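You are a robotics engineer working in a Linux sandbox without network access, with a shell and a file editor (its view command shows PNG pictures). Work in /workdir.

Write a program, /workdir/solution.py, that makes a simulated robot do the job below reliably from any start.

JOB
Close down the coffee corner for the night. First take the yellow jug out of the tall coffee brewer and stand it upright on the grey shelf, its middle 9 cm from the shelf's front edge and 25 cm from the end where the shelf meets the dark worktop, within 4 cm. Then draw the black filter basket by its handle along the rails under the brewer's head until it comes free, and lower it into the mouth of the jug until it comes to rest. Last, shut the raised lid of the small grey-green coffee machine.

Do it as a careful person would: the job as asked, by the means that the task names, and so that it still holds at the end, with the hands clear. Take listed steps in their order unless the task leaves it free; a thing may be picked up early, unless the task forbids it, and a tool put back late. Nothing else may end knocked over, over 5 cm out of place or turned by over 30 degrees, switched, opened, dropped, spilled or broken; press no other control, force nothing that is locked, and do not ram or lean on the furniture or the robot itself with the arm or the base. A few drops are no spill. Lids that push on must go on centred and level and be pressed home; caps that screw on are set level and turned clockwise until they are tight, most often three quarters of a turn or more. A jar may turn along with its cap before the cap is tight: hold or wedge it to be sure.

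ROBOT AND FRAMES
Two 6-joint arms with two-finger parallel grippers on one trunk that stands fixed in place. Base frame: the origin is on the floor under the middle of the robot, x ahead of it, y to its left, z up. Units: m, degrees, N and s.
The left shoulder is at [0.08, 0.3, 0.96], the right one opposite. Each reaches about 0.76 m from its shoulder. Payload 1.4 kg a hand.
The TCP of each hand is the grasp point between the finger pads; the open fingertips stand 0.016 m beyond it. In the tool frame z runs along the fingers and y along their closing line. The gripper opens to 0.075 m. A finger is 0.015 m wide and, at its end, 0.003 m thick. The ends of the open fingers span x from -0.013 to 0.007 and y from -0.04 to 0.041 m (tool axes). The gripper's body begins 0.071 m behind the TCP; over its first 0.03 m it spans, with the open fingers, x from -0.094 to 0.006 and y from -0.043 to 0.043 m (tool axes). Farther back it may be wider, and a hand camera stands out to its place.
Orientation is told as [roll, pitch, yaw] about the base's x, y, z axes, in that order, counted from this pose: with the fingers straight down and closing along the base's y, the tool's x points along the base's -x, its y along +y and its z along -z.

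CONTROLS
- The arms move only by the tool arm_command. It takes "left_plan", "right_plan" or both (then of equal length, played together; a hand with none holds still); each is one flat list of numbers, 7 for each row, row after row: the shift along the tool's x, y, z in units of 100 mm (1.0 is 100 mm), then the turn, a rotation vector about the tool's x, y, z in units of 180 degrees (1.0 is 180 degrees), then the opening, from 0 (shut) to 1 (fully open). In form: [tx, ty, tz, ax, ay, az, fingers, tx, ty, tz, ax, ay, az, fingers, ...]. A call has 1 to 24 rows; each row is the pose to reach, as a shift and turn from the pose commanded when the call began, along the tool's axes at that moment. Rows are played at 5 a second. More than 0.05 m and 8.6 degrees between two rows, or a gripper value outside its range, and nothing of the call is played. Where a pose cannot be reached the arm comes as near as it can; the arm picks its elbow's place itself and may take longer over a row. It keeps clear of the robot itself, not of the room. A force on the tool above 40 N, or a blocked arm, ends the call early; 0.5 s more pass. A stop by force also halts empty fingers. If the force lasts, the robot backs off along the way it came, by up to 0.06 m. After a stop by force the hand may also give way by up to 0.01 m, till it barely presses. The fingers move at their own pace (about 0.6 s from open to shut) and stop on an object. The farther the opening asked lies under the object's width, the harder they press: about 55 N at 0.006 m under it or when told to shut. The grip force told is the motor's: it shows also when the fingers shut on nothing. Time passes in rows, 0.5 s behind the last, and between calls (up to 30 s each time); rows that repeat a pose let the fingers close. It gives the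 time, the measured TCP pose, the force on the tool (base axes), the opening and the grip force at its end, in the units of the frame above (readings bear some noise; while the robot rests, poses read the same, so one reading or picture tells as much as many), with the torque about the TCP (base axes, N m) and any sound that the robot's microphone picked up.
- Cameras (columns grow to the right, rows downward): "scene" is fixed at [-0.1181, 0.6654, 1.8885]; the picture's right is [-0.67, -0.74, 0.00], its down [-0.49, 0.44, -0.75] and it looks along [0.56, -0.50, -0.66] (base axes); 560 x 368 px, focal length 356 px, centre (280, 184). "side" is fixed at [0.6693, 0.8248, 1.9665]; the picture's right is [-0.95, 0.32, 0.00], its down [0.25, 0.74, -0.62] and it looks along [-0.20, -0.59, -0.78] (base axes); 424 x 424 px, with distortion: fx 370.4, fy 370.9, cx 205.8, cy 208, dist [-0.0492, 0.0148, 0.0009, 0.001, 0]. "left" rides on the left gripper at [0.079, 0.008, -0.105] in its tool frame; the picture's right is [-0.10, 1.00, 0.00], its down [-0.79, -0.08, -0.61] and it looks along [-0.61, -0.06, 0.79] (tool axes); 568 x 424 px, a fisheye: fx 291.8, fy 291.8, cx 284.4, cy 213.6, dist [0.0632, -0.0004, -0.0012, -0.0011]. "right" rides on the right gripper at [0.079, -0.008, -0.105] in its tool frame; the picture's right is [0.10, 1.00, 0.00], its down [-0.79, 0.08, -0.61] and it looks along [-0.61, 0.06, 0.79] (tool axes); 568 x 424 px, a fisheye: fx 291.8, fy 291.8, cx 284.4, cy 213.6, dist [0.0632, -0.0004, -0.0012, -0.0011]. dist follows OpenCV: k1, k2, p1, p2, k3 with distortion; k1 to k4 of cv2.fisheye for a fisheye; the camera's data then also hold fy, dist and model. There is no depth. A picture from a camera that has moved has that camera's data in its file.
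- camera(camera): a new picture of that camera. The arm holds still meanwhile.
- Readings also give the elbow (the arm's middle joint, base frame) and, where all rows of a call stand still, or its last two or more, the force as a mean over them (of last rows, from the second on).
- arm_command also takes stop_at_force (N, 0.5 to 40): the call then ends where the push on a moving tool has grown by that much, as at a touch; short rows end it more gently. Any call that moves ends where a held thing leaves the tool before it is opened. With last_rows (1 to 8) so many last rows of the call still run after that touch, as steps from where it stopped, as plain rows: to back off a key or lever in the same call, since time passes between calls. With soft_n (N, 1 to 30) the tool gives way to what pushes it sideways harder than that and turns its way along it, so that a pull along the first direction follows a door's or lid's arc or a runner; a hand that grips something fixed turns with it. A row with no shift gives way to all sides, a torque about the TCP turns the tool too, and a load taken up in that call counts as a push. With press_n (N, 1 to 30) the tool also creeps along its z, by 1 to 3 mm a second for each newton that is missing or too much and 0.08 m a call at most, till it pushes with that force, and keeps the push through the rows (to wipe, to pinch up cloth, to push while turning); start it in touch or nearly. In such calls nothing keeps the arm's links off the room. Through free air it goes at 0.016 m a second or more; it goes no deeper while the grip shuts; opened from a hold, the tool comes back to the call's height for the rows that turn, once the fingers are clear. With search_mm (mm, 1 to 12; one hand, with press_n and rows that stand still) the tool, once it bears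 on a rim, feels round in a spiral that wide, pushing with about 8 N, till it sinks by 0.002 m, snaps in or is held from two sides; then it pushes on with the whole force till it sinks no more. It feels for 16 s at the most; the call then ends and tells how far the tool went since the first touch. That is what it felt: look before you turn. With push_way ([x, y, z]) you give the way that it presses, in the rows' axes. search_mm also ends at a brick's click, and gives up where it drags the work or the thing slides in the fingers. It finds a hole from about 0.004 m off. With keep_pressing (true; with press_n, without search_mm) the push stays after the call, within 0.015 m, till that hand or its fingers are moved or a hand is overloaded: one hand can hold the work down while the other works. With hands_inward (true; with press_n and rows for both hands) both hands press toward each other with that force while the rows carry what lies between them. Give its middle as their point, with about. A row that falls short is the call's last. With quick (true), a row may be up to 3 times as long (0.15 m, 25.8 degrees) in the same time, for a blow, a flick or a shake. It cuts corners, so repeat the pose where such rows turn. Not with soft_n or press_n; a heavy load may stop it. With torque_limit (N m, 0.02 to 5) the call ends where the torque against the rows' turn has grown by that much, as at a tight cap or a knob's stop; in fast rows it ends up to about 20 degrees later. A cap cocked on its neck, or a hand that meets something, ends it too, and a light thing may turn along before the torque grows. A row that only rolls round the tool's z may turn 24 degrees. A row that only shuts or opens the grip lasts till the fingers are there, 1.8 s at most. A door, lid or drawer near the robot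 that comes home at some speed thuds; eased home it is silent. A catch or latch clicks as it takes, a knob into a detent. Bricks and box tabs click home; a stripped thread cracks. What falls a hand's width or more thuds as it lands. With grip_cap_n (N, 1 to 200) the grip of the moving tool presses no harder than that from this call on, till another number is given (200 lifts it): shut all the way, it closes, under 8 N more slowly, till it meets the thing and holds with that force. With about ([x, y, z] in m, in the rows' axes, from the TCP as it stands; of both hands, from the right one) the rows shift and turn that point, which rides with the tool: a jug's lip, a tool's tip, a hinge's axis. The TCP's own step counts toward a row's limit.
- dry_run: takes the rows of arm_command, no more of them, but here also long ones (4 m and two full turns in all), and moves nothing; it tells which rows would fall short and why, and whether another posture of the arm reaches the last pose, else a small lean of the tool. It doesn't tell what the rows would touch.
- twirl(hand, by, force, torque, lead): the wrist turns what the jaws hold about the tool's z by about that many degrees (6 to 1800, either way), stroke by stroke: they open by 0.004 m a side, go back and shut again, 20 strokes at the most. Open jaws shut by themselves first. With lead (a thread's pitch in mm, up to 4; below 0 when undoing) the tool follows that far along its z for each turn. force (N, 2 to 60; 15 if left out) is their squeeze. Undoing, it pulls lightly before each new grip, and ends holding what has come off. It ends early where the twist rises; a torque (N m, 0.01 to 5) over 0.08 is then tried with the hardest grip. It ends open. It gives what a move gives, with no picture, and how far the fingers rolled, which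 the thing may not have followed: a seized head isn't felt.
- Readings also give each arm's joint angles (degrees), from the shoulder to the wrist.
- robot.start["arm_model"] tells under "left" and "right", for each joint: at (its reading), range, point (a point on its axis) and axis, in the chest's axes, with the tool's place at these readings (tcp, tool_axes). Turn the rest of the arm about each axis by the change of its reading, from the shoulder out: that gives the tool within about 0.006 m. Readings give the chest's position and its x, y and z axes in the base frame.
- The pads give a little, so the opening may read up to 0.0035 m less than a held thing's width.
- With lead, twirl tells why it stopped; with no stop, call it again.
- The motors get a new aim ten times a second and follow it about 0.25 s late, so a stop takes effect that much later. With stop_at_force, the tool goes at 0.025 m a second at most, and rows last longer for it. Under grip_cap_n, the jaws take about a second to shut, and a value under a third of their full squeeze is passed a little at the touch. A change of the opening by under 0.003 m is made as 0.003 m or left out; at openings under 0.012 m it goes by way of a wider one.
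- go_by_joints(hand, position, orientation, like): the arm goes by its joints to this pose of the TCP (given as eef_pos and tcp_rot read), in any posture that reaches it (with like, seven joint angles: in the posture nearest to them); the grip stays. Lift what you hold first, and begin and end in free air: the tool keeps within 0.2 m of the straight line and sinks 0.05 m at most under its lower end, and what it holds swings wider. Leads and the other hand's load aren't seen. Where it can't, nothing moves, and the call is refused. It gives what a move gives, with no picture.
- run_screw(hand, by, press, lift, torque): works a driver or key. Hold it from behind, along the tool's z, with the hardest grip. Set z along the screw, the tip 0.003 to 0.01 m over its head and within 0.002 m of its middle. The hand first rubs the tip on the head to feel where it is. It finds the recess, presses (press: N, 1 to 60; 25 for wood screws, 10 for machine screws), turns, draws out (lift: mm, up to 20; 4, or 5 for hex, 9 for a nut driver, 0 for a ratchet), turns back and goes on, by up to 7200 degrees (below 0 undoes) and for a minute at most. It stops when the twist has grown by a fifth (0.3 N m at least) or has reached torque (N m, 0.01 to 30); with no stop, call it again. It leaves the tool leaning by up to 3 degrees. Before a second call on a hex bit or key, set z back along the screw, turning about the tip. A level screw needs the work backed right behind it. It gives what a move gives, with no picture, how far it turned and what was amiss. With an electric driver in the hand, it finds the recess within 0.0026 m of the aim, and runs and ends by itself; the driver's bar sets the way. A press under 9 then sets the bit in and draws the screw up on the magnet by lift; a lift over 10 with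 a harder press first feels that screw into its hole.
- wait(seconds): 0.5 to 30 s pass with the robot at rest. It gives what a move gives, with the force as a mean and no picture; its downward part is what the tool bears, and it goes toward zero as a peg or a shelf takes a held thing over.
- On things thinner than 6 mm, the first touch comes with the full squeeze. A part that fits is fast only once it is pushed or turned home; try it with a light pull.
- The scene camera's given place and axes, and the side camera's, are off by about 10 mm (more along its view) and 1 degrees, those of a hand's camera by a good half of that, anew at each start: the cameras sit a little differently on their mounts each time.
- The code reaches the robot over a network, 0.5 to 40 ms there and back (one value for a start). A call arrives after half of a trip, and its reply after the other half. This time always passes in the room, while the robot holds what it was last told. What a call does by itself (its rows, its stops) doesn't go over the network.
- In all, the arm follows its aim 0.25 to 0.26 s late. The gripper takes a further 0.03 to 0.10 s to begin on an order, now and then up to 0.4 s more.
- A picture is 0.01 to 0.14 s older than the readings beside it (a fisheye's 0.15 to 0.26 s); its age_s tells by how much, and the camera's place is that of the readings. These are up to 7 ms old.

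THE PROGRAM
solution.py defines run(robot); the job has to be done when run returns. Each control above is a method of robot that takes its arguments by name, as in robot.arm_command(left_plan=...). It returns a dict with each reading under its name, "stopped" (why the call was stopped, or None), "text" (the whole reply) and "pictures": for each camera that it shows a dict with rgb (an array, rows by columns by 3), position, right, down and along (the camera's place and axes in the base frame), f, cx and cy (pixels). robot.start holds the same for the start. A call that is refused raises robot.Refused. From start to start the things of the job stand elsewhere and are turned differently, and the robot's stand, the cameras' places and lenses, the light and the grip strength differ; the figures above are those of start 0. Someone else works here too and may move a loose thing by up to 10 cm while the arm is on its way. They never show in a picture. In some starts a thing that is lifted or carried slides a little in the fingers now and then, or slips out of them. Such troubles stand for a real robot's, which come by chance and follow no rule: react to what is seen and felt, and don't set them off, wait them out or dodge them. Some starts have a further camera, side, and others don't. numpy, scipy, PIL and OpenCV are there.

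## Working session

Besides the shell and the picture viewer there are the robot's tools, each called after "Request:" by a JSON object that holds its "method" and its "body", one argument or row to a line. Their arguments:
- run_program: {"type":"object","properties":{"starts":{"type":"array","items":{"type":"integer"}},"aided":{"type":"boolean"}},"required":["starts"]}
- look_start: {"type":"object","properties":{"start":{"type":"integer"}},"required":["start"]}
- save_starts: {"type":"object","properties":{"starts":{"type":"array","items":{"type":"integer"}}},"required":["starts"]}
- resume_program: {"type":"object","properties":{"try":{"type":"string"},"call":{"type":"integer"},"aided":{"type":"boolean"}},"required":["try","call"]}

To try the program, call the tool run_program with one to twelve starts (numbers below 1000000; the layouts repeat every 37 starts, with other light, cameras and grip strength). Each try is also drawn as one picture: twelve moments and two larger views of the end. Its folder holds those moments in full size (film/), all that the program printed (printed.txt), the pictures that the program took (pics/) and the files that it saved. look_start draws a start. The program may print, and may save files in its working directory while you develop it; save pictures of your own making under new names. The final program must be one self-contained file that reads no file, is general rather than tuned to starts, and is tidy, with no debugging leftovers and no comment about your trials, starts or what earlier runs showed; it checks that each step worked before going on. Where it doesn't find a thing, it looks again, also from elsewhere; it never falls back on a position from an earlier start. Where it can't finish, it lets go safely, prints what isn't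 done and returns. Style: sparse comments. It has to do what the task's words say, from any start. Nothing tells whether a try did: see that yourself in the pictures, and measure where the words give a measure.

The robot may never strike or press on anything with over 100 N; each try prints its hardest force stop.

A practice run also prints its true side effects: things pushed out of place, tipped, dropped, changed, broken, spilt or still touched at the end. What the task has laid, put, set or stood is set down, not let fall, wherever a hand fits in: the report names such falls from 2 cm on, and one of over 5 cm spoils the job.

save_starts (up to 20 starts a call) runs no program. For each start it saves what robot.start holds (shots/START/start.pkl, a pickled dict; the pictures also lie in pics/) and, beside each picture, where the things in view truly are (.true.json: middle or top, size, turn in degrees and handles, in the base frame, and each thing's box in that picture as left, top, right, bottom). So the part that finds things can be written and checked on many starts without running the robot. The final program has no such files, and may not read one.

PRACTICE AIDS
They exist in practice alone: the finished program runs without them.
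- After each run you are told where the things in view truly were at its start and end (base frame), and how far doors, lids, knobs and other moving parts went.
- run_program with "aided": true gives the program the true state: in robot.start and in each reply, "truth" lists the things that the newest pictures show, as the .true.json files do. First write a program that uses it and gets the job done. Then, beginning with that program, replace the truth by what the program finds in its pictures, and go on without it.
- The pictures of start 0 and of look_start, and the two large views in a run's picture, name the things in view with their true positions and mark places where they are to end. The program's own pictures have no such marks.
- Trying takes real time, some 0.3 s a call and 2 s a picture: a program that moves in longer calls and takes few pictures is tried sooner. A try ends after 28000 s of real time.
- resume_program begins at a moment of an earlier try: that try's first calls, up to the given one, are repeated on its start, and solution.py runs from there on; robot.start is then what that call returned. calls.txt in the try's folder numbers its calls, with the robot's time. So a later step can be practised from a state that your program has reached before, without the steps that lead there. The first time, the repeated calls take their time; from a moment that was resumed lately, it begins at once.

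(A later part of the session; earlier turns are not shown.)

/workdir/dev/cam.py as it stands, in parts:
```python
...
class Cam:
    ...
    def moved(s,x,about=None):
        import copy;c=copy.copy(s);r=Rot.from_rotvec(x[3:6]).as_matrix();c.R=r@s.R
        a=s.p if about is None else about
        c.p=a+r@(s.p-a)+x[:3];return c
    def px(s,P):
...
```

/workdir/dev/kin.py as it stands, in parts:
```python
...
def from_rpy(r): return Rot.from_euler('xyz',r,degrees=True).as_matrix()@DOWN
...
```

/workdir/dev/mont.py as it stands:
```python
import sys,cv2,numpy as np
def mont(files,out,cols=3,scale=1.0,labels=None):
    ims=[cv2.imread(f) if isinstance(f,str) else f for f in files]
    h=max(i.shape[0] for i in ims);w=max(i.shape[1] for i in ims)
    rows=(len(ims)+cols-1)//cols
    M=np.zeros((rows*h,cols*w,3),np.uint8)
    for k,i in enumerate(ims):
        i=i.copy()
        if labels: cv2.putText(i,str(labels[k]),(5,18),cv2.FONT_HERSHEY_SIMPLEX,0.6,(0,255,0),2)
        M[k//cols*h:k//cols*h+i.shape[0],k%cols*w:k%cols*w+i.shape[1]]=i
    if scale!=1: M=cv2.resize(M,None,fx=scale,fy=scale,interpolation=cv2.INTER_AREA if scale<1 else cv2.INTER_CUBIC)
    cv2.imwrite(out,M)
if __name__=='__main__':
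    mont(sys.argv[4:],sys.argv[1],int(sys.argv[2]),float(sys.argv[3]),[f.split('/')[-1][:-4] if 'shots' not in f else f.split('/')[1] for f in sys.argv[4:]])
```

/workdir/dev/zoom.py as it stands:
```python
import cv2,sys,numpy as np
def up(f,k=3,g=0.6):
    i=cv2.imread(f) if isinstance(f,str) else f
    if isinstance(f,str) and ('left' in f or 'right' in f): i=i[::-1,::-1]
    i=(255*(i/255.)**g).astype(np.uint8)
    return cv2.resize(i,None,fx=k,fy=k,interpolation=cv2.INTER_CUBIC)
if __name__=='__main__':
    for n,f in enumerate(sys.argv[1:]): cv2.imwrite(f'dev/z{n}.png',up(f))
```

```bash
cd /workdir; cat > dev/trk.py <<'E'
import numpy as np,cv2
from cam import Cam
from kin import *
def unit(v): return v/(np.linalg.norm(v,axis=-1,keepdims=True)+1e-12)
class Model:
    """rows: point(3) tangent(3) a(3) b(3) radius shade kind"""
    def __init__(s,step=0.012): s.rows=[];s.boxes=[];s.cyls=[];s.step=step;s.names=[];s.name='';s.counts=None;s.ns=[]
    def num(s,l):
        n=max(2,int(round(l/s.step))) if s.counts is None else s.counts[len(s.ns)]
        s.ns.append(n);return n
    def add(s,P,t,a,b,r,shade,mark):
        n=len(P);f=lambda v:np.broadcast_to(v,(n,3))
        s.rows.append(np.c_[P,f(t),f(a),f(b),np.full(n,r),np.full(n,shade),np.full(n,mark)]);s.names+=[s.name]*n
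    def line(s,p,q,a,shade,b=None,r=0,sparse=1):
        p,q=np.array(p,float),np.array(q,float);n=s.num(np.linalg.norm(q-p)/sparse)
        s.add(p+(q-p)*((np.arange(n)+.5)/n)[:,None],unit(q-p),a,a if b is None else b,r,shade,b is None)
    def box(s,lo,hi,shade,r=0,R=np.eye(3),at=np.zeros(3),solid=True):
        lo,hi=np.array(lo,float),np.array(hi,float);c,h=(lo+hi)/2,(hi-lo)/2-r;E=np.eye(3)
        for i in range(3):
            j,k=(i+1)%3,(i+2)%3
            for u in(-1,1):
                for v in(-1,1):
                    m=c+u*h[j]*E[j]+v*h[k]*E[k]
                    if h[i]>0.004: s.line(at+R@(m-h[i]*E[i]),at+R@(m+h[i]*E[i]),u*R[:,j],shade,v*R[:,k],r)
        if solid: s.boxes.append((at+R@c,R,(hi-lo)/2-0.3*r-0.0015))
    def ring(s,c,rad,axis,shade,b=None,r=0):
        n=max(12,s.num(6.28*rad));t=np.arange(n)*2*np.pi/n;e1=unit(np.cross(axis,[.1,1,.2]));e2=np.cross(axis,e1)
        o=np.cos(t)[:,None]*e1+np.sin(t)[:,None]*e2
        s.add(c+(rad-r)*o,np.cross(axis,o),o,o if b is None else b,r,shade,b is None)
    def drum(s,x,y,z0,z1,r0,r1,shade,ends=(1,1),r=0):
        n=s.num(z1-z0);u=(np.arange(n)+.5)/n
        P=np.c_[np.full(n,x),np.full(n,y),z0+(z1-z0)*u]
        for sg in(2,3):
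            s.add(P,Z,[(r1-r0)/(z1-z0),0,0],0*Z,0,shade,sg);s.rows[-1][:,12]=r0+(r1-r0)*u
        if ends[0]: s.ring(np.array([x,y,z0+r]),r0,Z,shade,-Z,r)
        if ends[1]: s.ring(np.array([x,y,z1-r]),r1,Z,shade,Z,r)
        s.cyls.append((x,y,z0+.002,z1-.002,r0-.002,r1-.002))
    def done(s): s.A=np.concatenate(s.rows);s.names=np.array(s.names);return s
    def outline(s,eye):
        A=s.A;P,t,a,b,r,kind=A[:,:3],A[:,3:6].copy(),A[:,6:9],A[:,9:12],A[:,12],A[:,14]
        v=P-eye;n=unit(np.cross(t,v))
        n*=np.where(kind>=2,np.where(kind==2,1,-1),np.sign(np.sum(n*(a+b),1)))[:,None]
        vv=v-np.sum(v*t,1)[:,None]*t;d=np.linalg.norm(vv,axis=1)
        sn=np.clip(r/d+np.where(kind>=2,a[:,0]*v[:,2]/d,0)*-1*0,0,.9)[:,None]
        n=n*np.sqrt(1-sn**2)-unit(vv)*sn
        ok=(kind>0)|((np.sum(n*a,1)>0)&(np.sum(n*b,1)>0))
        t[kind>=2]+=(a[:,:1]*n)[kind>=2]
        return P+r[:,None]*n,unit(t),n,ok
    def hidden(s,eye,P):
        v=P-eye;L=np.linalg.norm(v,axis=1);hid=np.zeros(len(P),bool)
        for c,R,h in s.boxes:
            o=(eye-c)@R;d=v@R;d=np.where(abs(d)<1e-9,1e-9,d);t0,t1=(-h-o)/d,(h-o)/d
            a,b=np.minimum(t0,t1).max(1),np.maximum(t0,t1).min(1)
            hid|=(a<b)&(b>0)&(a<1-0.004/L)
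        for x,y,z0,z1,r0,r1 in s.cyls:
            o=eye[:2]-[x,y];dz=np.where(abs(v[:,2])<1e-9,1e-9,v[:,2]);ta,tb=(z0-eye[2])/dz,(z1-eye[2])/dz
            lo,hi=np.maximum(np.minimum(ta,tb),0),np.minimum(np.maximum(ta,tb),1-0.004/L)
            t=np.clip(-(v[:,:2]@o)/(np.sum(v[:,:2]**2,1)+1e-12),lo,hi)
            rad=r0+(r1-r0)*(eye[2]+t*v[:,2]-z0)/(z1-z0)
            hid|=(lo<hi)&(np.linalg.norm(o+t[:,None]*v[:,:2],axis=1)<rad)
        return hid
    def seen(s,cam,mask=None):
        P,t,n,ok=s.outline(cam.p);uv=cam.px(P);h,w=cam.rgb.shape[:2]
        ok&=(uv[:,0]>3)&(uv[:,0]<w-4)&(uv[:,1]>3)&(uv[:,1]<h-4)&(unit(P-cam.p)@cam.R[:,2]>0.3)
        i=np.flatnonzero(ok);i=i[~s.hidden(cam.p,P[i])]
        if mask is not None: i=i[mask[uv[i,1].astype(int),uv[i,0].astype(int)]==0]
        tt=cam.px(P[i]+0.002*t[i])-uv[i];big=np.linalg.norm(tt,axis=1)*np.linalg.norm(P[i]-cam.p,axis=1)/cam.f[0]>0.0005
        i,tt=i[big],unit(tt[big]);nn=np.c_[-tt[:,1],tt[:,0]]
        nn*=np.sign(np.sum(nn*(cam.px(P[i]+0.002*n[i])-uv[i]),1))[:,None]
        return i,P[i],uv[i],nn
def grey(rgb): return cv2.GaussianBlur(rgb.astype(np.float32).mean(2),(0,0),0.7)
def edges(img,uv,nn,shade,reach,floor=25):
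    """strongest-nearest edge along normals -> offset, strength"""
    k=np.arange(-reach-2,reach+3,dtype=np.float32);tt=np.c_[-nn[:,1],nn[:,0]]
    prof=0
    for w in(-1.5,0,1.5):
        g=(uv[:,None]+k[None,:,None]*nn[:,None]+w*tt[:,None]-0.5).astype(np.float32)
        prof=prof+cv2.remap(img,g[...,0],g[...,1],cv2.INTER_LINEAR,borderMode=cv2.BORDER_REPLICATE)/3
    d=prof[:,:-2]-prof[:,2:];d=np.where(shade[:,None]==0,abs(d),d*shade[:,None])
    st=d[:,1:-1]/(prof[:,2:-2]+floor)
    peak=(d[:,1:-1]>=d[:,:-2])&(d[:,1:-1]>d[:,2:])
    sc=np.where(peak,np.tanh(st/0.25),0)*np.exp(-0.5*(k[2:-2]/(0.8*reach))**2)
    j=sc.argmax(1);r=np.arange(len(j));a,b,c=d[r,j],d[r,j+1],d[r,j+2]
    off=k[j+2]+np.clip(0.5*(a-c)/np.minimum(a-2*b+c,-1e-6),-.5,.5)
    return off,np.where(sc[r,j]>0,np.clip((st[r,j]-0.04)/0.16,0,1),0)
def jac(cam,P,about):
    u=cam.px(P);return np.stack([(cam.moved(e*1e-4,about).px(P)-u)/1e-4 for e in np.eye(6)],-1)
def edge_maps(img,blur,floor=25):
    gx,gy=cv2.Sobel(img,cv2.CV_32F,1,0)/4,cv2.Sobel(img,cv2.CV_32F,0,1)/4;m=np.hypot(gx,gy)+1e-6
    st=np.clip((m/(img+floor)-0.04)/0.2,0,1);out=[]
    for k in range(16):
        c=(-gx*np.cos(k*np.pi/8)-gy*np.sin(k*np.pi/8))/m
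        out.append(cv2.GaussianBlur(cv2.dilate(st*np.clip(c,0,1)**12,np.ones((blur|1,blur|1),np.uint8)),(0,0),blur/2+.3))
    out=np.array(out,np.float32);return np.concatenate([out,np.maximum(out[:8],out[8:])])
def bins(nn,shade):
    k=np.round(np.arctan2(nn[:,1],nn[:,0])/(np.pi/8)).astype(int)
    return np.where(shade==0,16+k%8,(k+8*(shade<0))%16)
def lookup(M,k,uv):
    u=np.clip(uv[...,0],0,M.shape[2]-1).astype(int);v=np.clip(uv[...,1],0,M.shape[1]-1).astype(int)
    return M[k,v,u].mean(-1)
def refine(model,cam0,x,sig,about,img,mask,reaches=(6,4,3,2,2)):
    for reach in reaches:
        cam=cam0.moved(x,about);i,P,uv,nn=model.seen(cam,mask)
        if len(i)<10: return x,0,0
        off,w=edges(img,uv,nn,model.A[i,13],reach);J=np.einsum('ni,nij->nj',nn,jac(cam,P,about+x[:3]));d=np.zeros(6)
        for _ in range(5):
            ww=w/(1+((off-J@d)/(0.3*reach))**2)*0.25
            H=J.T@(J*ww[:,None])+np.diag(sig**-2.);d=np.linalg.solve(H,J.T@(ww*off)-x/sig**2)
        x=x+d
    e=off-J@d
    return x,np.mean(w*np.exp(-0.5*(e/0.8)**2)),H
def locate(model,cam0,sig,about,mask=None,tries=5):
    img=grey(cam0.rgb);i,P,uv,nn=model.seen(cam0,mask)
    if len(i)<20: return np.zeros(6),0,None
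    sub=np.linspace(0,len(i)-1,min(len(i),250)).astype(int);i,P,uv,nn=i[sub],P[sub],uv[sub],nn[sub]
    J=jac(cam0,P,about);k=bins(nn,model.A[i,13]);rng=np.random.default_rng(0)
    G=np.einsum('nia,nib->ab',J,J)/len(i);Jf=J.reshape(-1,6).T.astype(np.float32)
    xs=rng.normal(size=(6000,6))*sig*1.3;xs[0]=0
    for blur,keep in((9,150),(7,80),(5,50),(3,40),(3,40)):
        M=edge_maps(img,blur)
        sc=lookup(M,k,uv+(xs.astype(np.float32)@Jf).reshape(len(xs),-1,2))-0.002*np.sum((xs/sig)**2,1)
        o=np.argsort(-sc)[:keep];best=xs[o]
        C=np.linalg.cholesky(np.linalg.inv(G*6/blur**2+np.diag((0.7*sig)**-2.)))
        xs=np.r_[best,np.repeat(best,2000//keep,0)+rng.normal(size=(2000//keep*keep,6))@C.T]
    cand=[]
    for x in best:
        if all((x-c)@G@(x-c)>9 for c in cand): cand.append(x)
    res=[refine(model,cam0,x,sig,about,img,mask) for x in cand[:tries]]
    return max(res,key=lambda r:r[1])
def draw(model,cam,mask=None,k=3,flip=True,check=True):
    im=cv2.resize((255*(cam.rgb[...,::-1]/255.)**.7).astype(np.uint8),None,fx=k,fy=k,interpolation=cv2.INTER_CUBIC)
    i,P,uv,nn=model.seen(cam,mask);off,w=edges(grey(cam.rgb),uv,nn,model.A[i,13],2)
    for u,n,o,ww in zip(uv*k,nn,off,w):
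        t=np.array([-n[1],n[0]])*1.5*k
        cv2.line(im,tuple((u-t).astype(int)),tuple((u+t).astype(int)),(0,255,0) if ww>.3 and abs(o)<1 else (0,0,255),1,cv2.LINE_AA)
    if mask is not None:
        cs,_=cv2.findContours(mask,cv2.RETR_LIST,cv2.CHAIN_APPROX_SIMPLE);cv2.drawContours(im,[c*k for c in cs],-1,(255,128,0),1)
    return im[::-1,::-1].copy() if flip and cam.model=='fisheye' else im
E
cat > dev/grip0.py <<'E'
import sys,json,pickle
sys.path.insert(0,'dev')
from zoom import *
from mont import mont
P='runs/005_start9/pics/'
cv2.imwrite('dev/z0.png',np.vstack([up(P+f,3,0.45)[:780] for f in('062_right.png','064_right.png')]))
mont([cv2.imread(f'shots/{s}/pics/000_{h}.png')[::-1,::-1] for s in (2,3,8,21,20,33) for h in('left','right')],'dev/m.png',4,0.7)
E
python3 dev/grip0.py
```

```text
(no output)
```

View /workdir/dev/z0.png

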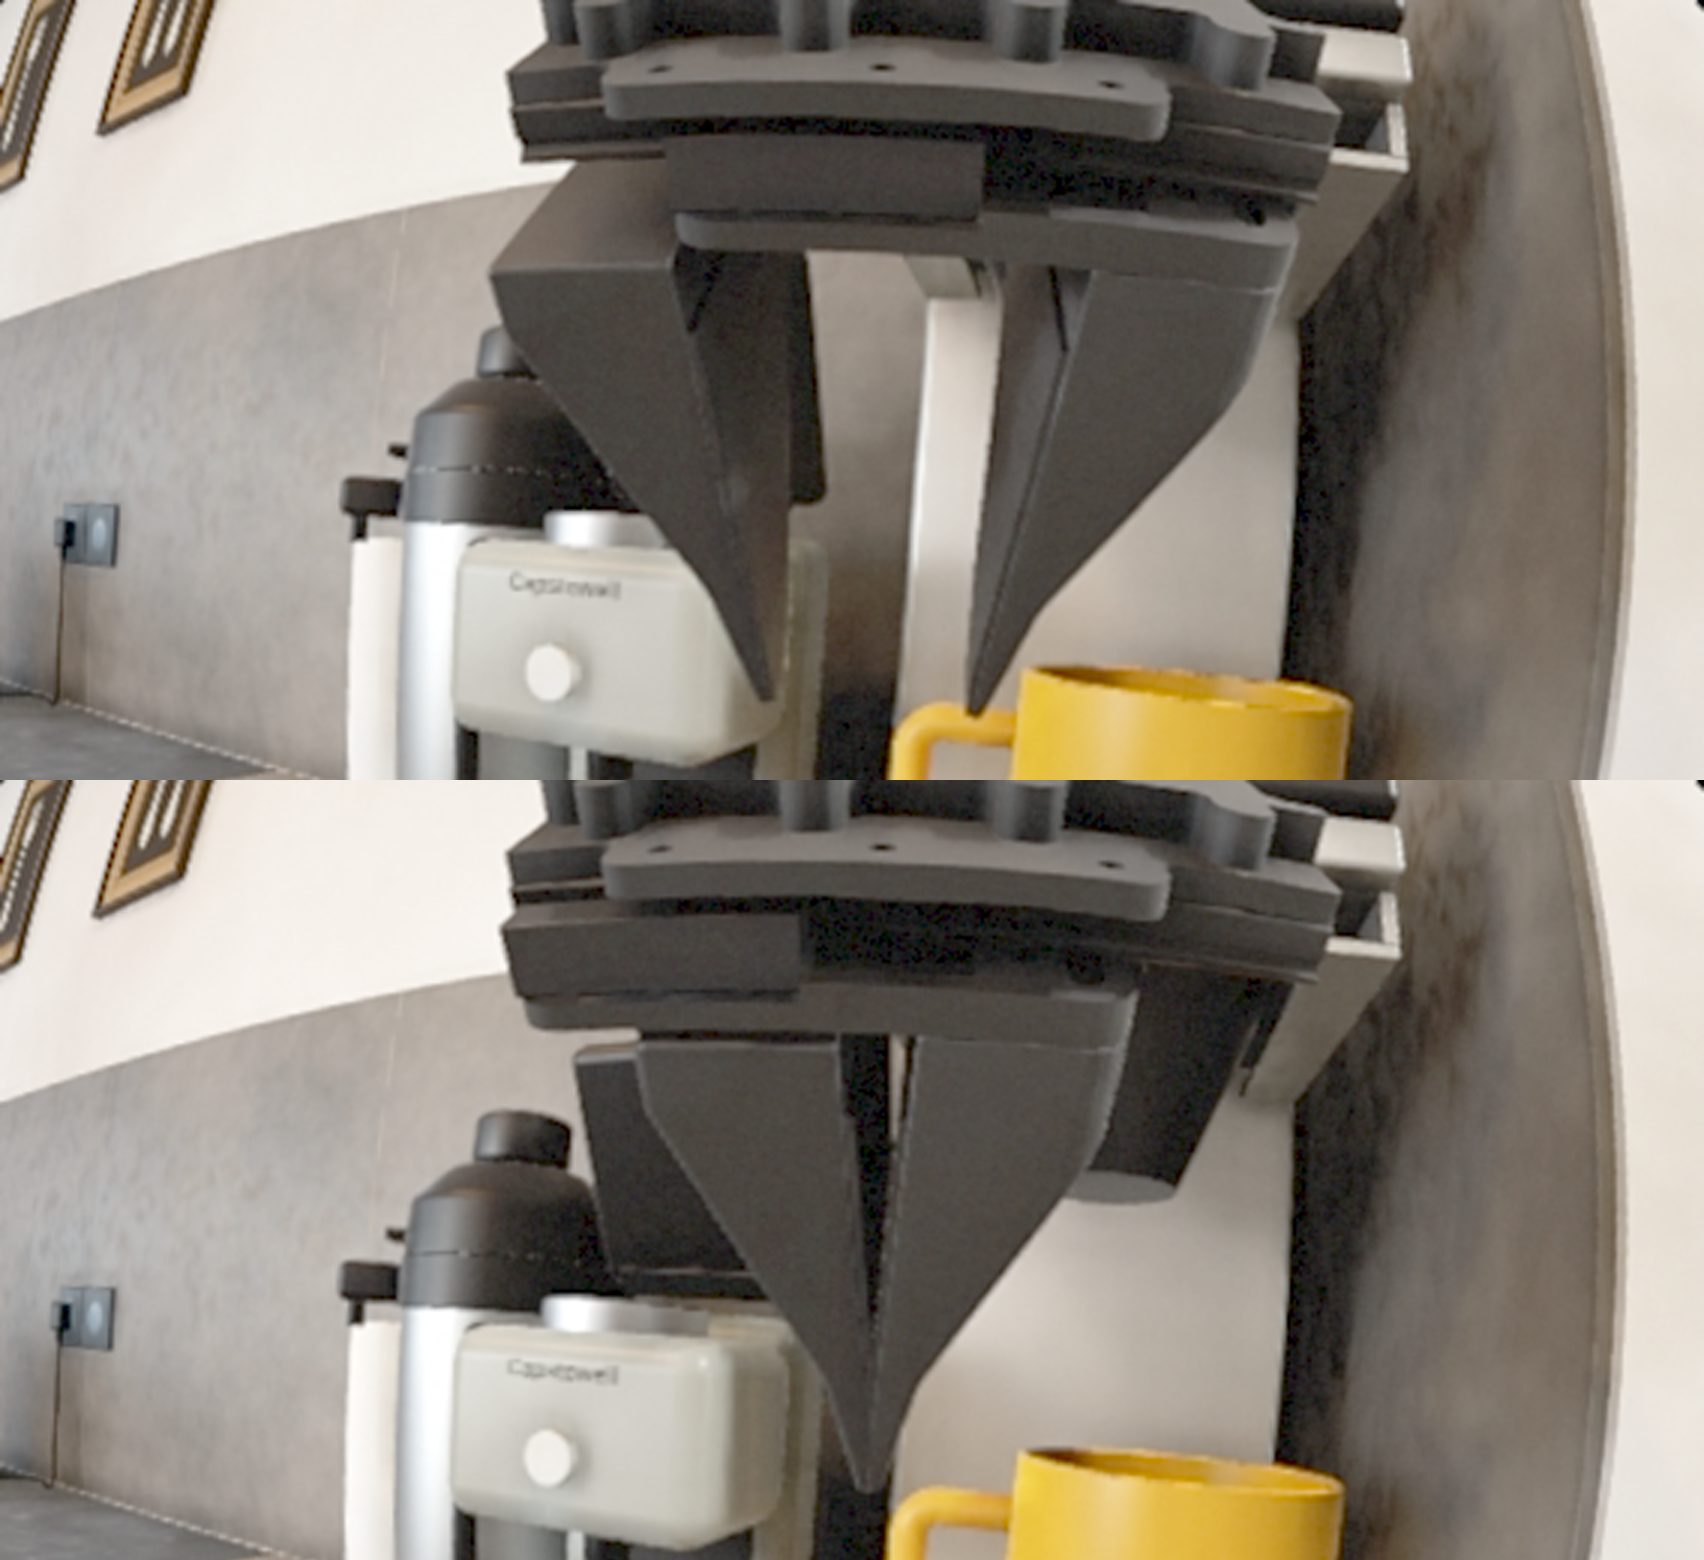

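View /workdir/dev/m.png

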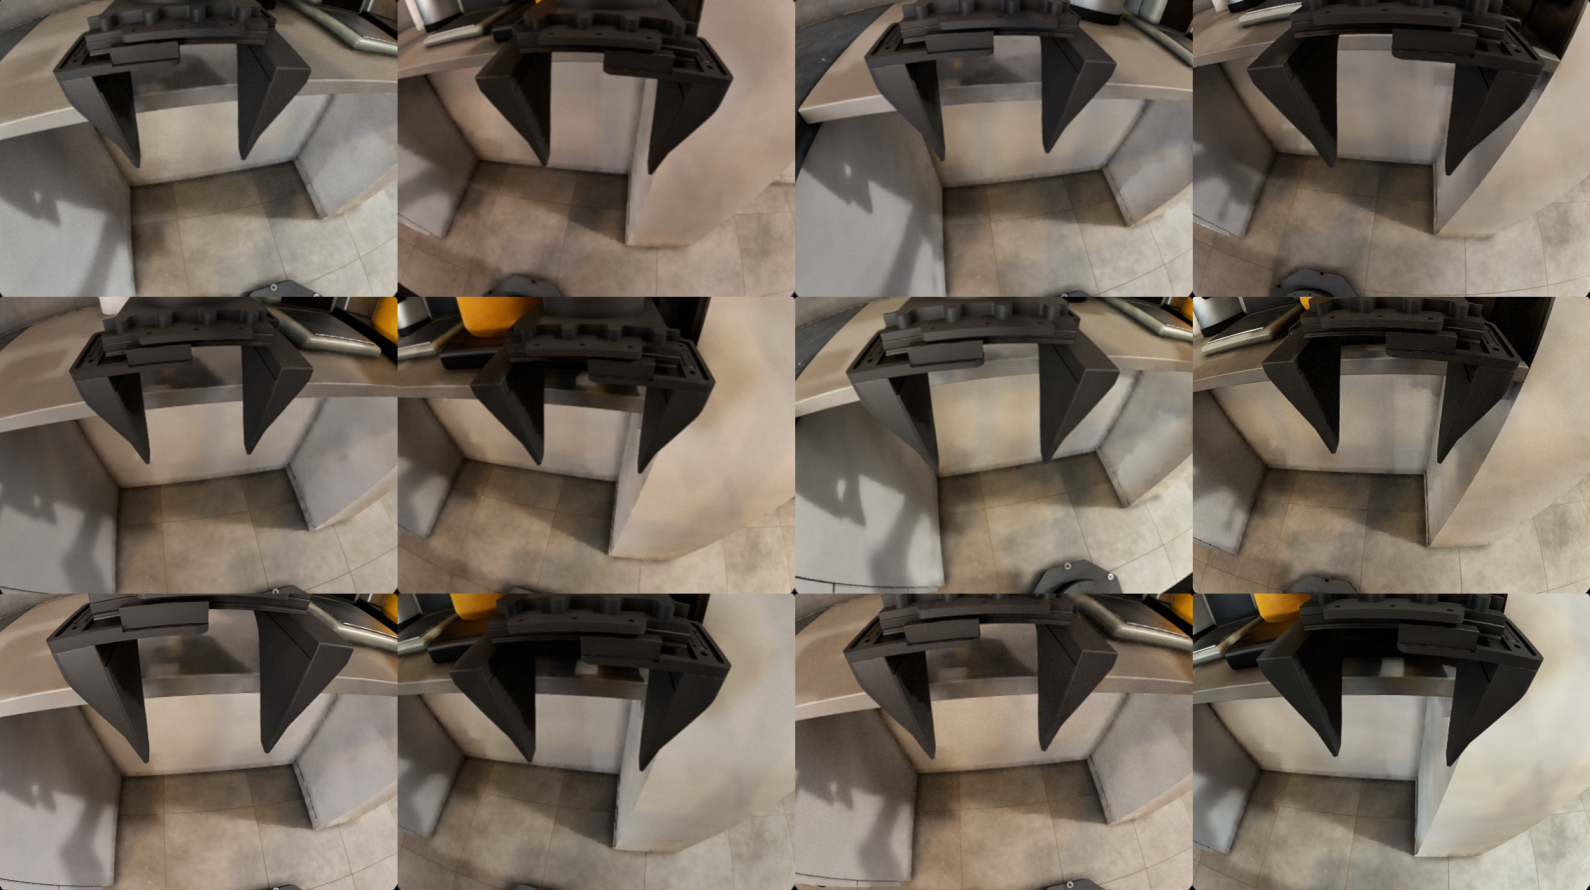

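```bash
cd /workdir; cat > dev/grip1.py <<'E'
import sys,json,pickle
sys.path.insert(0,'dev')
from cam import *
from kin import *
np.set_printoptions(precision=4,suppress=True,linewidth=200)
L=pickle.load(open('runs/005_start9/log.pkl','rb'))
def toolcam(r,h):
    c=Cam(r['pictures'][h]);hd=r['hands'][h];p=np.array(hd[h+'_eef_pos']);R=from_rpy(hd[h+'_tcp_rot'])
    c.p=R.T@(c.p-p);c.R=R.T@c.R;return c
for r in L[:3]+L[13:16]: c=toolcam(r,r['cam']);print(r['cam'],c.p,c.R.T.ravel())
ops=[.075,.0307,0]
pts={'tip+':(1,[(638,690),(768,700),(862,712)]),'A+':(1,[(320,282),(491,273),(637,264)]),'Ai+':(1,[(472,270),(672,262),(838,260)]),'pad+':(1,[(498,330),(692,332),(853,338)]),'K1+':(1,[(335,330),(505,328),(645,325)]),'K2+':(1,[(565,588),(712,595),(828,608)]),
'tip-':(-1,[(1108,727),(975,716),(876,712)]),'A-':(-1,[(1489,273),(1298,235),(1136,215)]),'K1-':(-1,[(1410,432),(1238,395),(1095,382)]),'K2-':(-1,[(1185,625),(1040,608),(915,605)]),'pad-':(-1,[(1270,372),(1065,350),(903,340)]),'blk':(-1,[(908,140),(667,140),(503,148)]),'blk2':(-1,[(905,215),(677,215),(524,218)])}
for k,(sg,us) in pts.items():
    u=np.array([568,424])-np.array(us)/3
    r=least_squares(lambda x:(c.px([x+[0,sg*o/2,0] for o in ops])-u).ravel(),[0,0,-.03]);print(k,r.x,np.abs(r.fun).max())
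E
python3 dev/grip1.py
```

```text
left [ 0.078   0.0082 -0.1044] [-0.0992  0.9951  0.0004 -0.7876 -0.0783 -0.6112 -0.6082 -0.061   0.7915]
left [ 0.078   0.0076 -0.1043] [-0.0989  0.9951 -0.0003 -0.7865 -0.0784 -0.6126 -0.6096 -0.0603  0.7904]
left [ 0.078   0.0074 -0.1045] [-0.099   0.9951 -0.0005 -0.7869 -0.0787 -0.6121 -0.6091 -0.0602  0.7908]
right [ 0.0804 -0.0087 -0.105 ] [ 0.0963  0.9954 -0.0007 -0.7873  0.0757 -0.612  -0.6091  0.0595  0.7909]
right [ 0.0805 -0.0086 -0.1053] [ 0.0956  0.9954  0.0002 -0.7871  0.0757 -0.6122 -0.6094  0.0584  0.7907]
right [ 0.0809 -0.0086 -0.1049] [ 0.0965  0.9953  0.0002 -0.7883  0.0766 -0.6105 -0.6076  0.0587  0.792 ]
tip+ [ 0.0049 -0.0031  0.0147] 0.7246182038384745
A+ [ 0.0066  0.0196 -0.0634] 0.9753696355082866
Ai+ [ 0.0066  0.     -0.0641] 1.5576152160804781
pad+ [ 0.0079 -0.0015 -0.0568] 1.6600987805310865
K1+ [ 0.0078  0.0193 -0.0574] 0.7606780180194619
K2+ [ 0.0069  0.0019 -0.0136] 0.9757670940001049
tip- [ 0.0057 -0.0056  0.0132] 0.648650530235102
A- [ 0.0043 -0.0275 -0.0709] 1.1885442394077472
K1- [ 0.0045 -0.0271 -0.0511] 2.163665268303646
K2- [ 0.0051 -0.0106 -0.0136] 2.630479645505602
pad- [ 0.0069 -0.0069 -0.0565] 1.4475933391659055
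blk [ 0.0048  0.0311 -0.0759] 1.7500508086669697
blk2 [ 0.004   0.0312 -0.068 ] 1.19267745219463
```

```bash
cd /workdir; cat > dev/ba.py <<'E'
from trk import *
def bundle(build,P0,views,prior=0.004,iters=(4,3,3,2,2,2),fixed=(),verbose=True):
    """views: dict(cam0,x,sig,about,mask,args)"""
    keys=[k for k in P0 if k not in fixed];th=dict(P0);K=len(keys)
    for reach in iters:
        cache={};H=np.eye(K)/prior**2;g=np.array([(P0[k]-th[k])/prior**2 for k in keys]);back=[];tot=[]
        for v in views:
            a=v.get('args',())
            if a not in cache:
                m=build(th,*a);cache[a]=(m,[build({**th,k:th[k]+1e-4},*a,counts=m.ns) for k in keys])
            m,dm=cache[a];cam=v['cam0'].moved(v['x'],v['about']);i,P,uv,nn=m.seen(cam,v['mask'])
            img=v.setdefault('img',grey(cam.rgb));off,w=edges(img,uv,nn,m.A[i,13],reach)
            Jc=np.einsum('ni,nij->nj',nn,jac(cam,P,v['about']+v['x'][:3]));Jt=np.zeros((len(i),K))
            for j,d in enumerate(dm):
                ch=np.any(d.A[i]!=m.A[i],1)
                if ch.any():
                    full=d.A;d.A=full[i[ch]];Q=d.outline(cam.p)[0];d.A=full
                    Jt[ch,j]=np.sum(nn[ch]*(cam.px(Q)-uv[ch]),1)/1e-4
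            ww=w/(1+(off/(0.3*reach))**2);tot.append(np.mean(w*np.exp(-.5*(off/.8)**2)));v['q']=tot[-1];v['res']=(m.names[i],off,w)
            A=Jc.T@(Jc*ww[:,None])+np.diag(v['sig']**-2.);B=Jc.T@(Jt*ww[:,None]);b=Jc.T@(ww*off)-v['x']/v['sig']**2
            Ai=np.linalg.inv(A);H+=Jt.T@(Jt*ww[:,None])-B.T@Ai@B;g+=Jt.T@(ww*off)-B.T@Ai@b;back.append((Ai,B,b))
        d=np.linalg.solve(H,g)
        for k,e in zip(keys,d): th[k]+=e
        for v,(Ai,B,b) in zip(views,back): v['x']=v['x']+Ai@(b-B@d)
        if verbose: print(reach,'q',np.round(np.mean(tot),3),'step mm',np.abs(d).max()*1000)
    return {k:round(float(v),4) for k,v in th.items()}
E
cat > dev/gripm.py <<'E'
from trk import *
import pickle
G0=dict(x=.0058,tw=.002,tz=.016,k2y=.006,k2z=-.0125,k1y=.0232,k1z=-.052,az=-.063,cz=-.070,f1x=-.005,f1z=.008,f2x=-.04,f2z=-.045,by=.035,bz=-.066,bz2=-.076,tx=.004,k1z2=-.056)
def fingers(g,side,opening,counts=None):
    m=Model(0.003);m.counts=counts;x=g['x']
    for sg in(1,-1):
        f=lambda a,b,c:(a,sg*(b+opening/2),c);plate=sg==side
        pts=[f(g['tx'],g['tw'],g['tz']),f(x,g['k2y'],g['k2z']),f(x,g['k1y'],g['k1z' if plate else 'k1z2']),f(x,g['k1y'],g['cz' if plate else 'az'])]
        m.name='outer'
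        for p,q in zip(pts,pts[1:]): m.line(p,q,sg*Y,-1)
        m.name='inner'
        pts=[f(g['tx'],0,g['tz']),f(g['f1x'],0,g['f1z']),f(g['f2x'],0,g['f2z'])]
        for p,q in zip(pts,pts[1:]): m.line(p,q,-sg*Y-X,-1)
        m.name='plate'
        if plate: m.line(f(x,-.005,g['bz']),f(x,-g['by']+.003,g['bz']),Z,-1)
        else: m.line(f(x,g['k1y'],g['az']),f(x-.025,g['k1y'],g['az']),-Z,-1)
    return m.done()
def mount(pic,side):
    c=Cam(pic);c.p=np.array([.079,.008*side,-.105]);al=unit(np.array([-.609,-.06*side,.791]));r=np.array([-.098*side,.995,0]);r=unit(r-(r@al)*al)
    c.R=np.array([r,np.cross(al,r),al]).T;return c
MS=np.array([.005]*3+[.009]*3)
if __name__=='__main__':
    from ba import bundle
    from mont import mont
    np.set_printoptions(precision=1,suppress=True,linewidth=200)
    views=[]
    for s in range(37):
        st=pickle.load(open(f'shots/{s}/start.pkl','rb'))
        for h,sd in(('left',1),('right',-1)):
            c=mount(st['pictures'][h],sd);views.append(dict(cam0=c,sig=MS,about=c.p,mask=None,args=(sd,.075)))
    G=G0
    for rnd in range(2):
        for v in views: v['x'],v['q'],_=locate(fingers(G,*v['args']),v['cam0'],MS,v['about'],tries=2)
        print(np.round([v['q']*10 for v in views],1))
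        G=bundle(fingers,G,views,fixed=('tz',));print(G)
    xs=np.array([v['x'] for v in views])*[1e3,1e3,1e3,57.3,57.3,57.3]
    for k in(0,1): print(xs[k::2].mean(0),xs[k::2].std(0),abs(xs[k::2]).max(0))
    print(np.round([v['q']*10 for v in views],1))
    o=np.argsort([v['q'] for v in views])
    mont([draw(fingers(G,*v['args']),v['cam0'].moved(v['x']),k=2)[:560] for v in [views[o[0]],views[o[1]],views[18],views[19]]],'dev/m.png',2,.85)
E
cd dev; sed -i 's#shots/#/workdir/shots/#; s#dev/m.png#/workdir/dev/m.png#' gripm.py; time python3 gripm.py
```

```text
[4.7 4.7 5.  4.7 4.5 5.1 5.  5.1 4.4 5.3 4.7 5.3 4.8 5.6 4.9 5.1 5.1 4.9 4.2 4.8 4.6 4.4 4.9 4.2 4.8 4.8 4.6 5.2 5.1 5.6 4.7 5.1 5.1 5.2 4.8 5.2 5.  4.9 5.3 5.1 4.6 4.3 4.2 5.3 5.1 5.4 4.4 4.6 4.7
 5.3 5.2 5.5 4.8 4.9 5.1 4.9 4.  4.7 4.8 4.4 4.6 5.  4.7 4.9 4.8 5.2 4.9 4.3 4.8 4.5 4.8 5.  4.5 4.6]
4 q 0.485 step mm 3.119299992659127
3 q 0.547 step mm 1.505463078150099
3 q 0.584 step mm 1.9633877837528964
2 q 0.651 step mm 0.884859428251753
2 q 0.713 step mm 0.5992191433316599
2 q 0.772 step mm 0.7575362272982274
{'x': 0.0076, 'tw': 0.0017, 'tz': 0.016, 'k2y': 0.0059, 'k2z': -0.0151, 'k1y': 0.0212, 'k1z': -0.0522, 'az': -0.064, 'cz': -0.0687, 'f1x': -0.0093, 'f1z': 0.0138, 'f2x': -0.0465, 'f2z': -0.0413, 'by': 0.0346, 'bz': -0.065, 'bz2': -0.076, 'tx': 0.0059, 'k1z2': -0.0515}
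[8.3 8.5 7.4 8.7 7.9 8.8 7.8 8.7 8.1 8.8 7.7 9.  7.7 8.9 8.3 8.3 5.6 7.7 7.8 9.  8.  8.6 7.6 8.9 8.3 8.7 8.  8.7 8.1 9.  7.9 8.6 7.4 8.9 7.8 8.7 8.7 8.6 8.  8.7 8.3 7.4 7.8 8.6 8.6 8.8 8.6 8.5 7.9
 8.8 8.1 9.1 8.4 8.8 8.3 8.7 7.7 8.7 7.3 8.6 7.5 8.8 7.8 8.9 7.6 8.7 4.9 7.4 7.5 8.7 8.3 8.7 7.4 8.6]
4 q 0.822 step mm 3.7983844951178147
3 q 0.829 step mm 0.2618152953545259
3 q 0.828 step mm 0.1981221976320672
2 q 0.828 step mm 2.1084063617912037
2 q 0.832 step mm 0.7046738565016187
2 q 0.835 step mm 0.22646737118248858
{'x': 0.0074, 'tw': 0.0016, 'tz': 0.016, 'k2y': 0.006, 'k2z': -0.0146, 'k1y': 0.0212, 'k1z': -0.0516, 'az': -0.0636, 'cz': -0.0679, 'f1x': -0.0089, 'f1z': 0.0152, 'f2x': -0.0471, 'f2z': -0.0414, 'by': 0.0344, 'bz': -0.0644, 'bz2': -0.076, 'tx': 0.0058, 'k1z2': -0.0506}
[ 0.2 -0.8  1.7 -0.1  0.1  0.1] [5.  3.5 5.6 0.3 0.3 0.2] [ 9.2 12.7 12.7  1.   1.1  0.4]
[-0.2 -1.   0.4  0.1 -0.  -0.2] [4.3 3.4 5.5 0.3 0.3 0.2] [10.6  6.5 12.4  0.7  0.7  0.6]
[8.3 8.8 7.7 8.8 8.1 8.9 7.9 8.8 8.1 8.9 7.8 9.  7.8 9.1 8.3 8.5 5.6 7.9 7.8 9.1 8.1 8.8 7.8 9.  8.6 8.9 8.  8.9 8.2 9.  8.  8.9 7.6 8.9 8.2 8.9 8.8 8.8 8.  8.9 8.3 7.5 7.9 8.9 8.7 8.9 8.6 8.7 8.
 9.  8.2 9.1 8.6 9.  8.4 8.7 7.8 9.  8.1 8.7 7.7 8.8 8.  9.  7.8 8.7 5.  7.4 7.5 8.9 8.3 8.7 7.7 8.8]
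real	2m14.878s
user	2m58.111s
sys	0m4.605s
```

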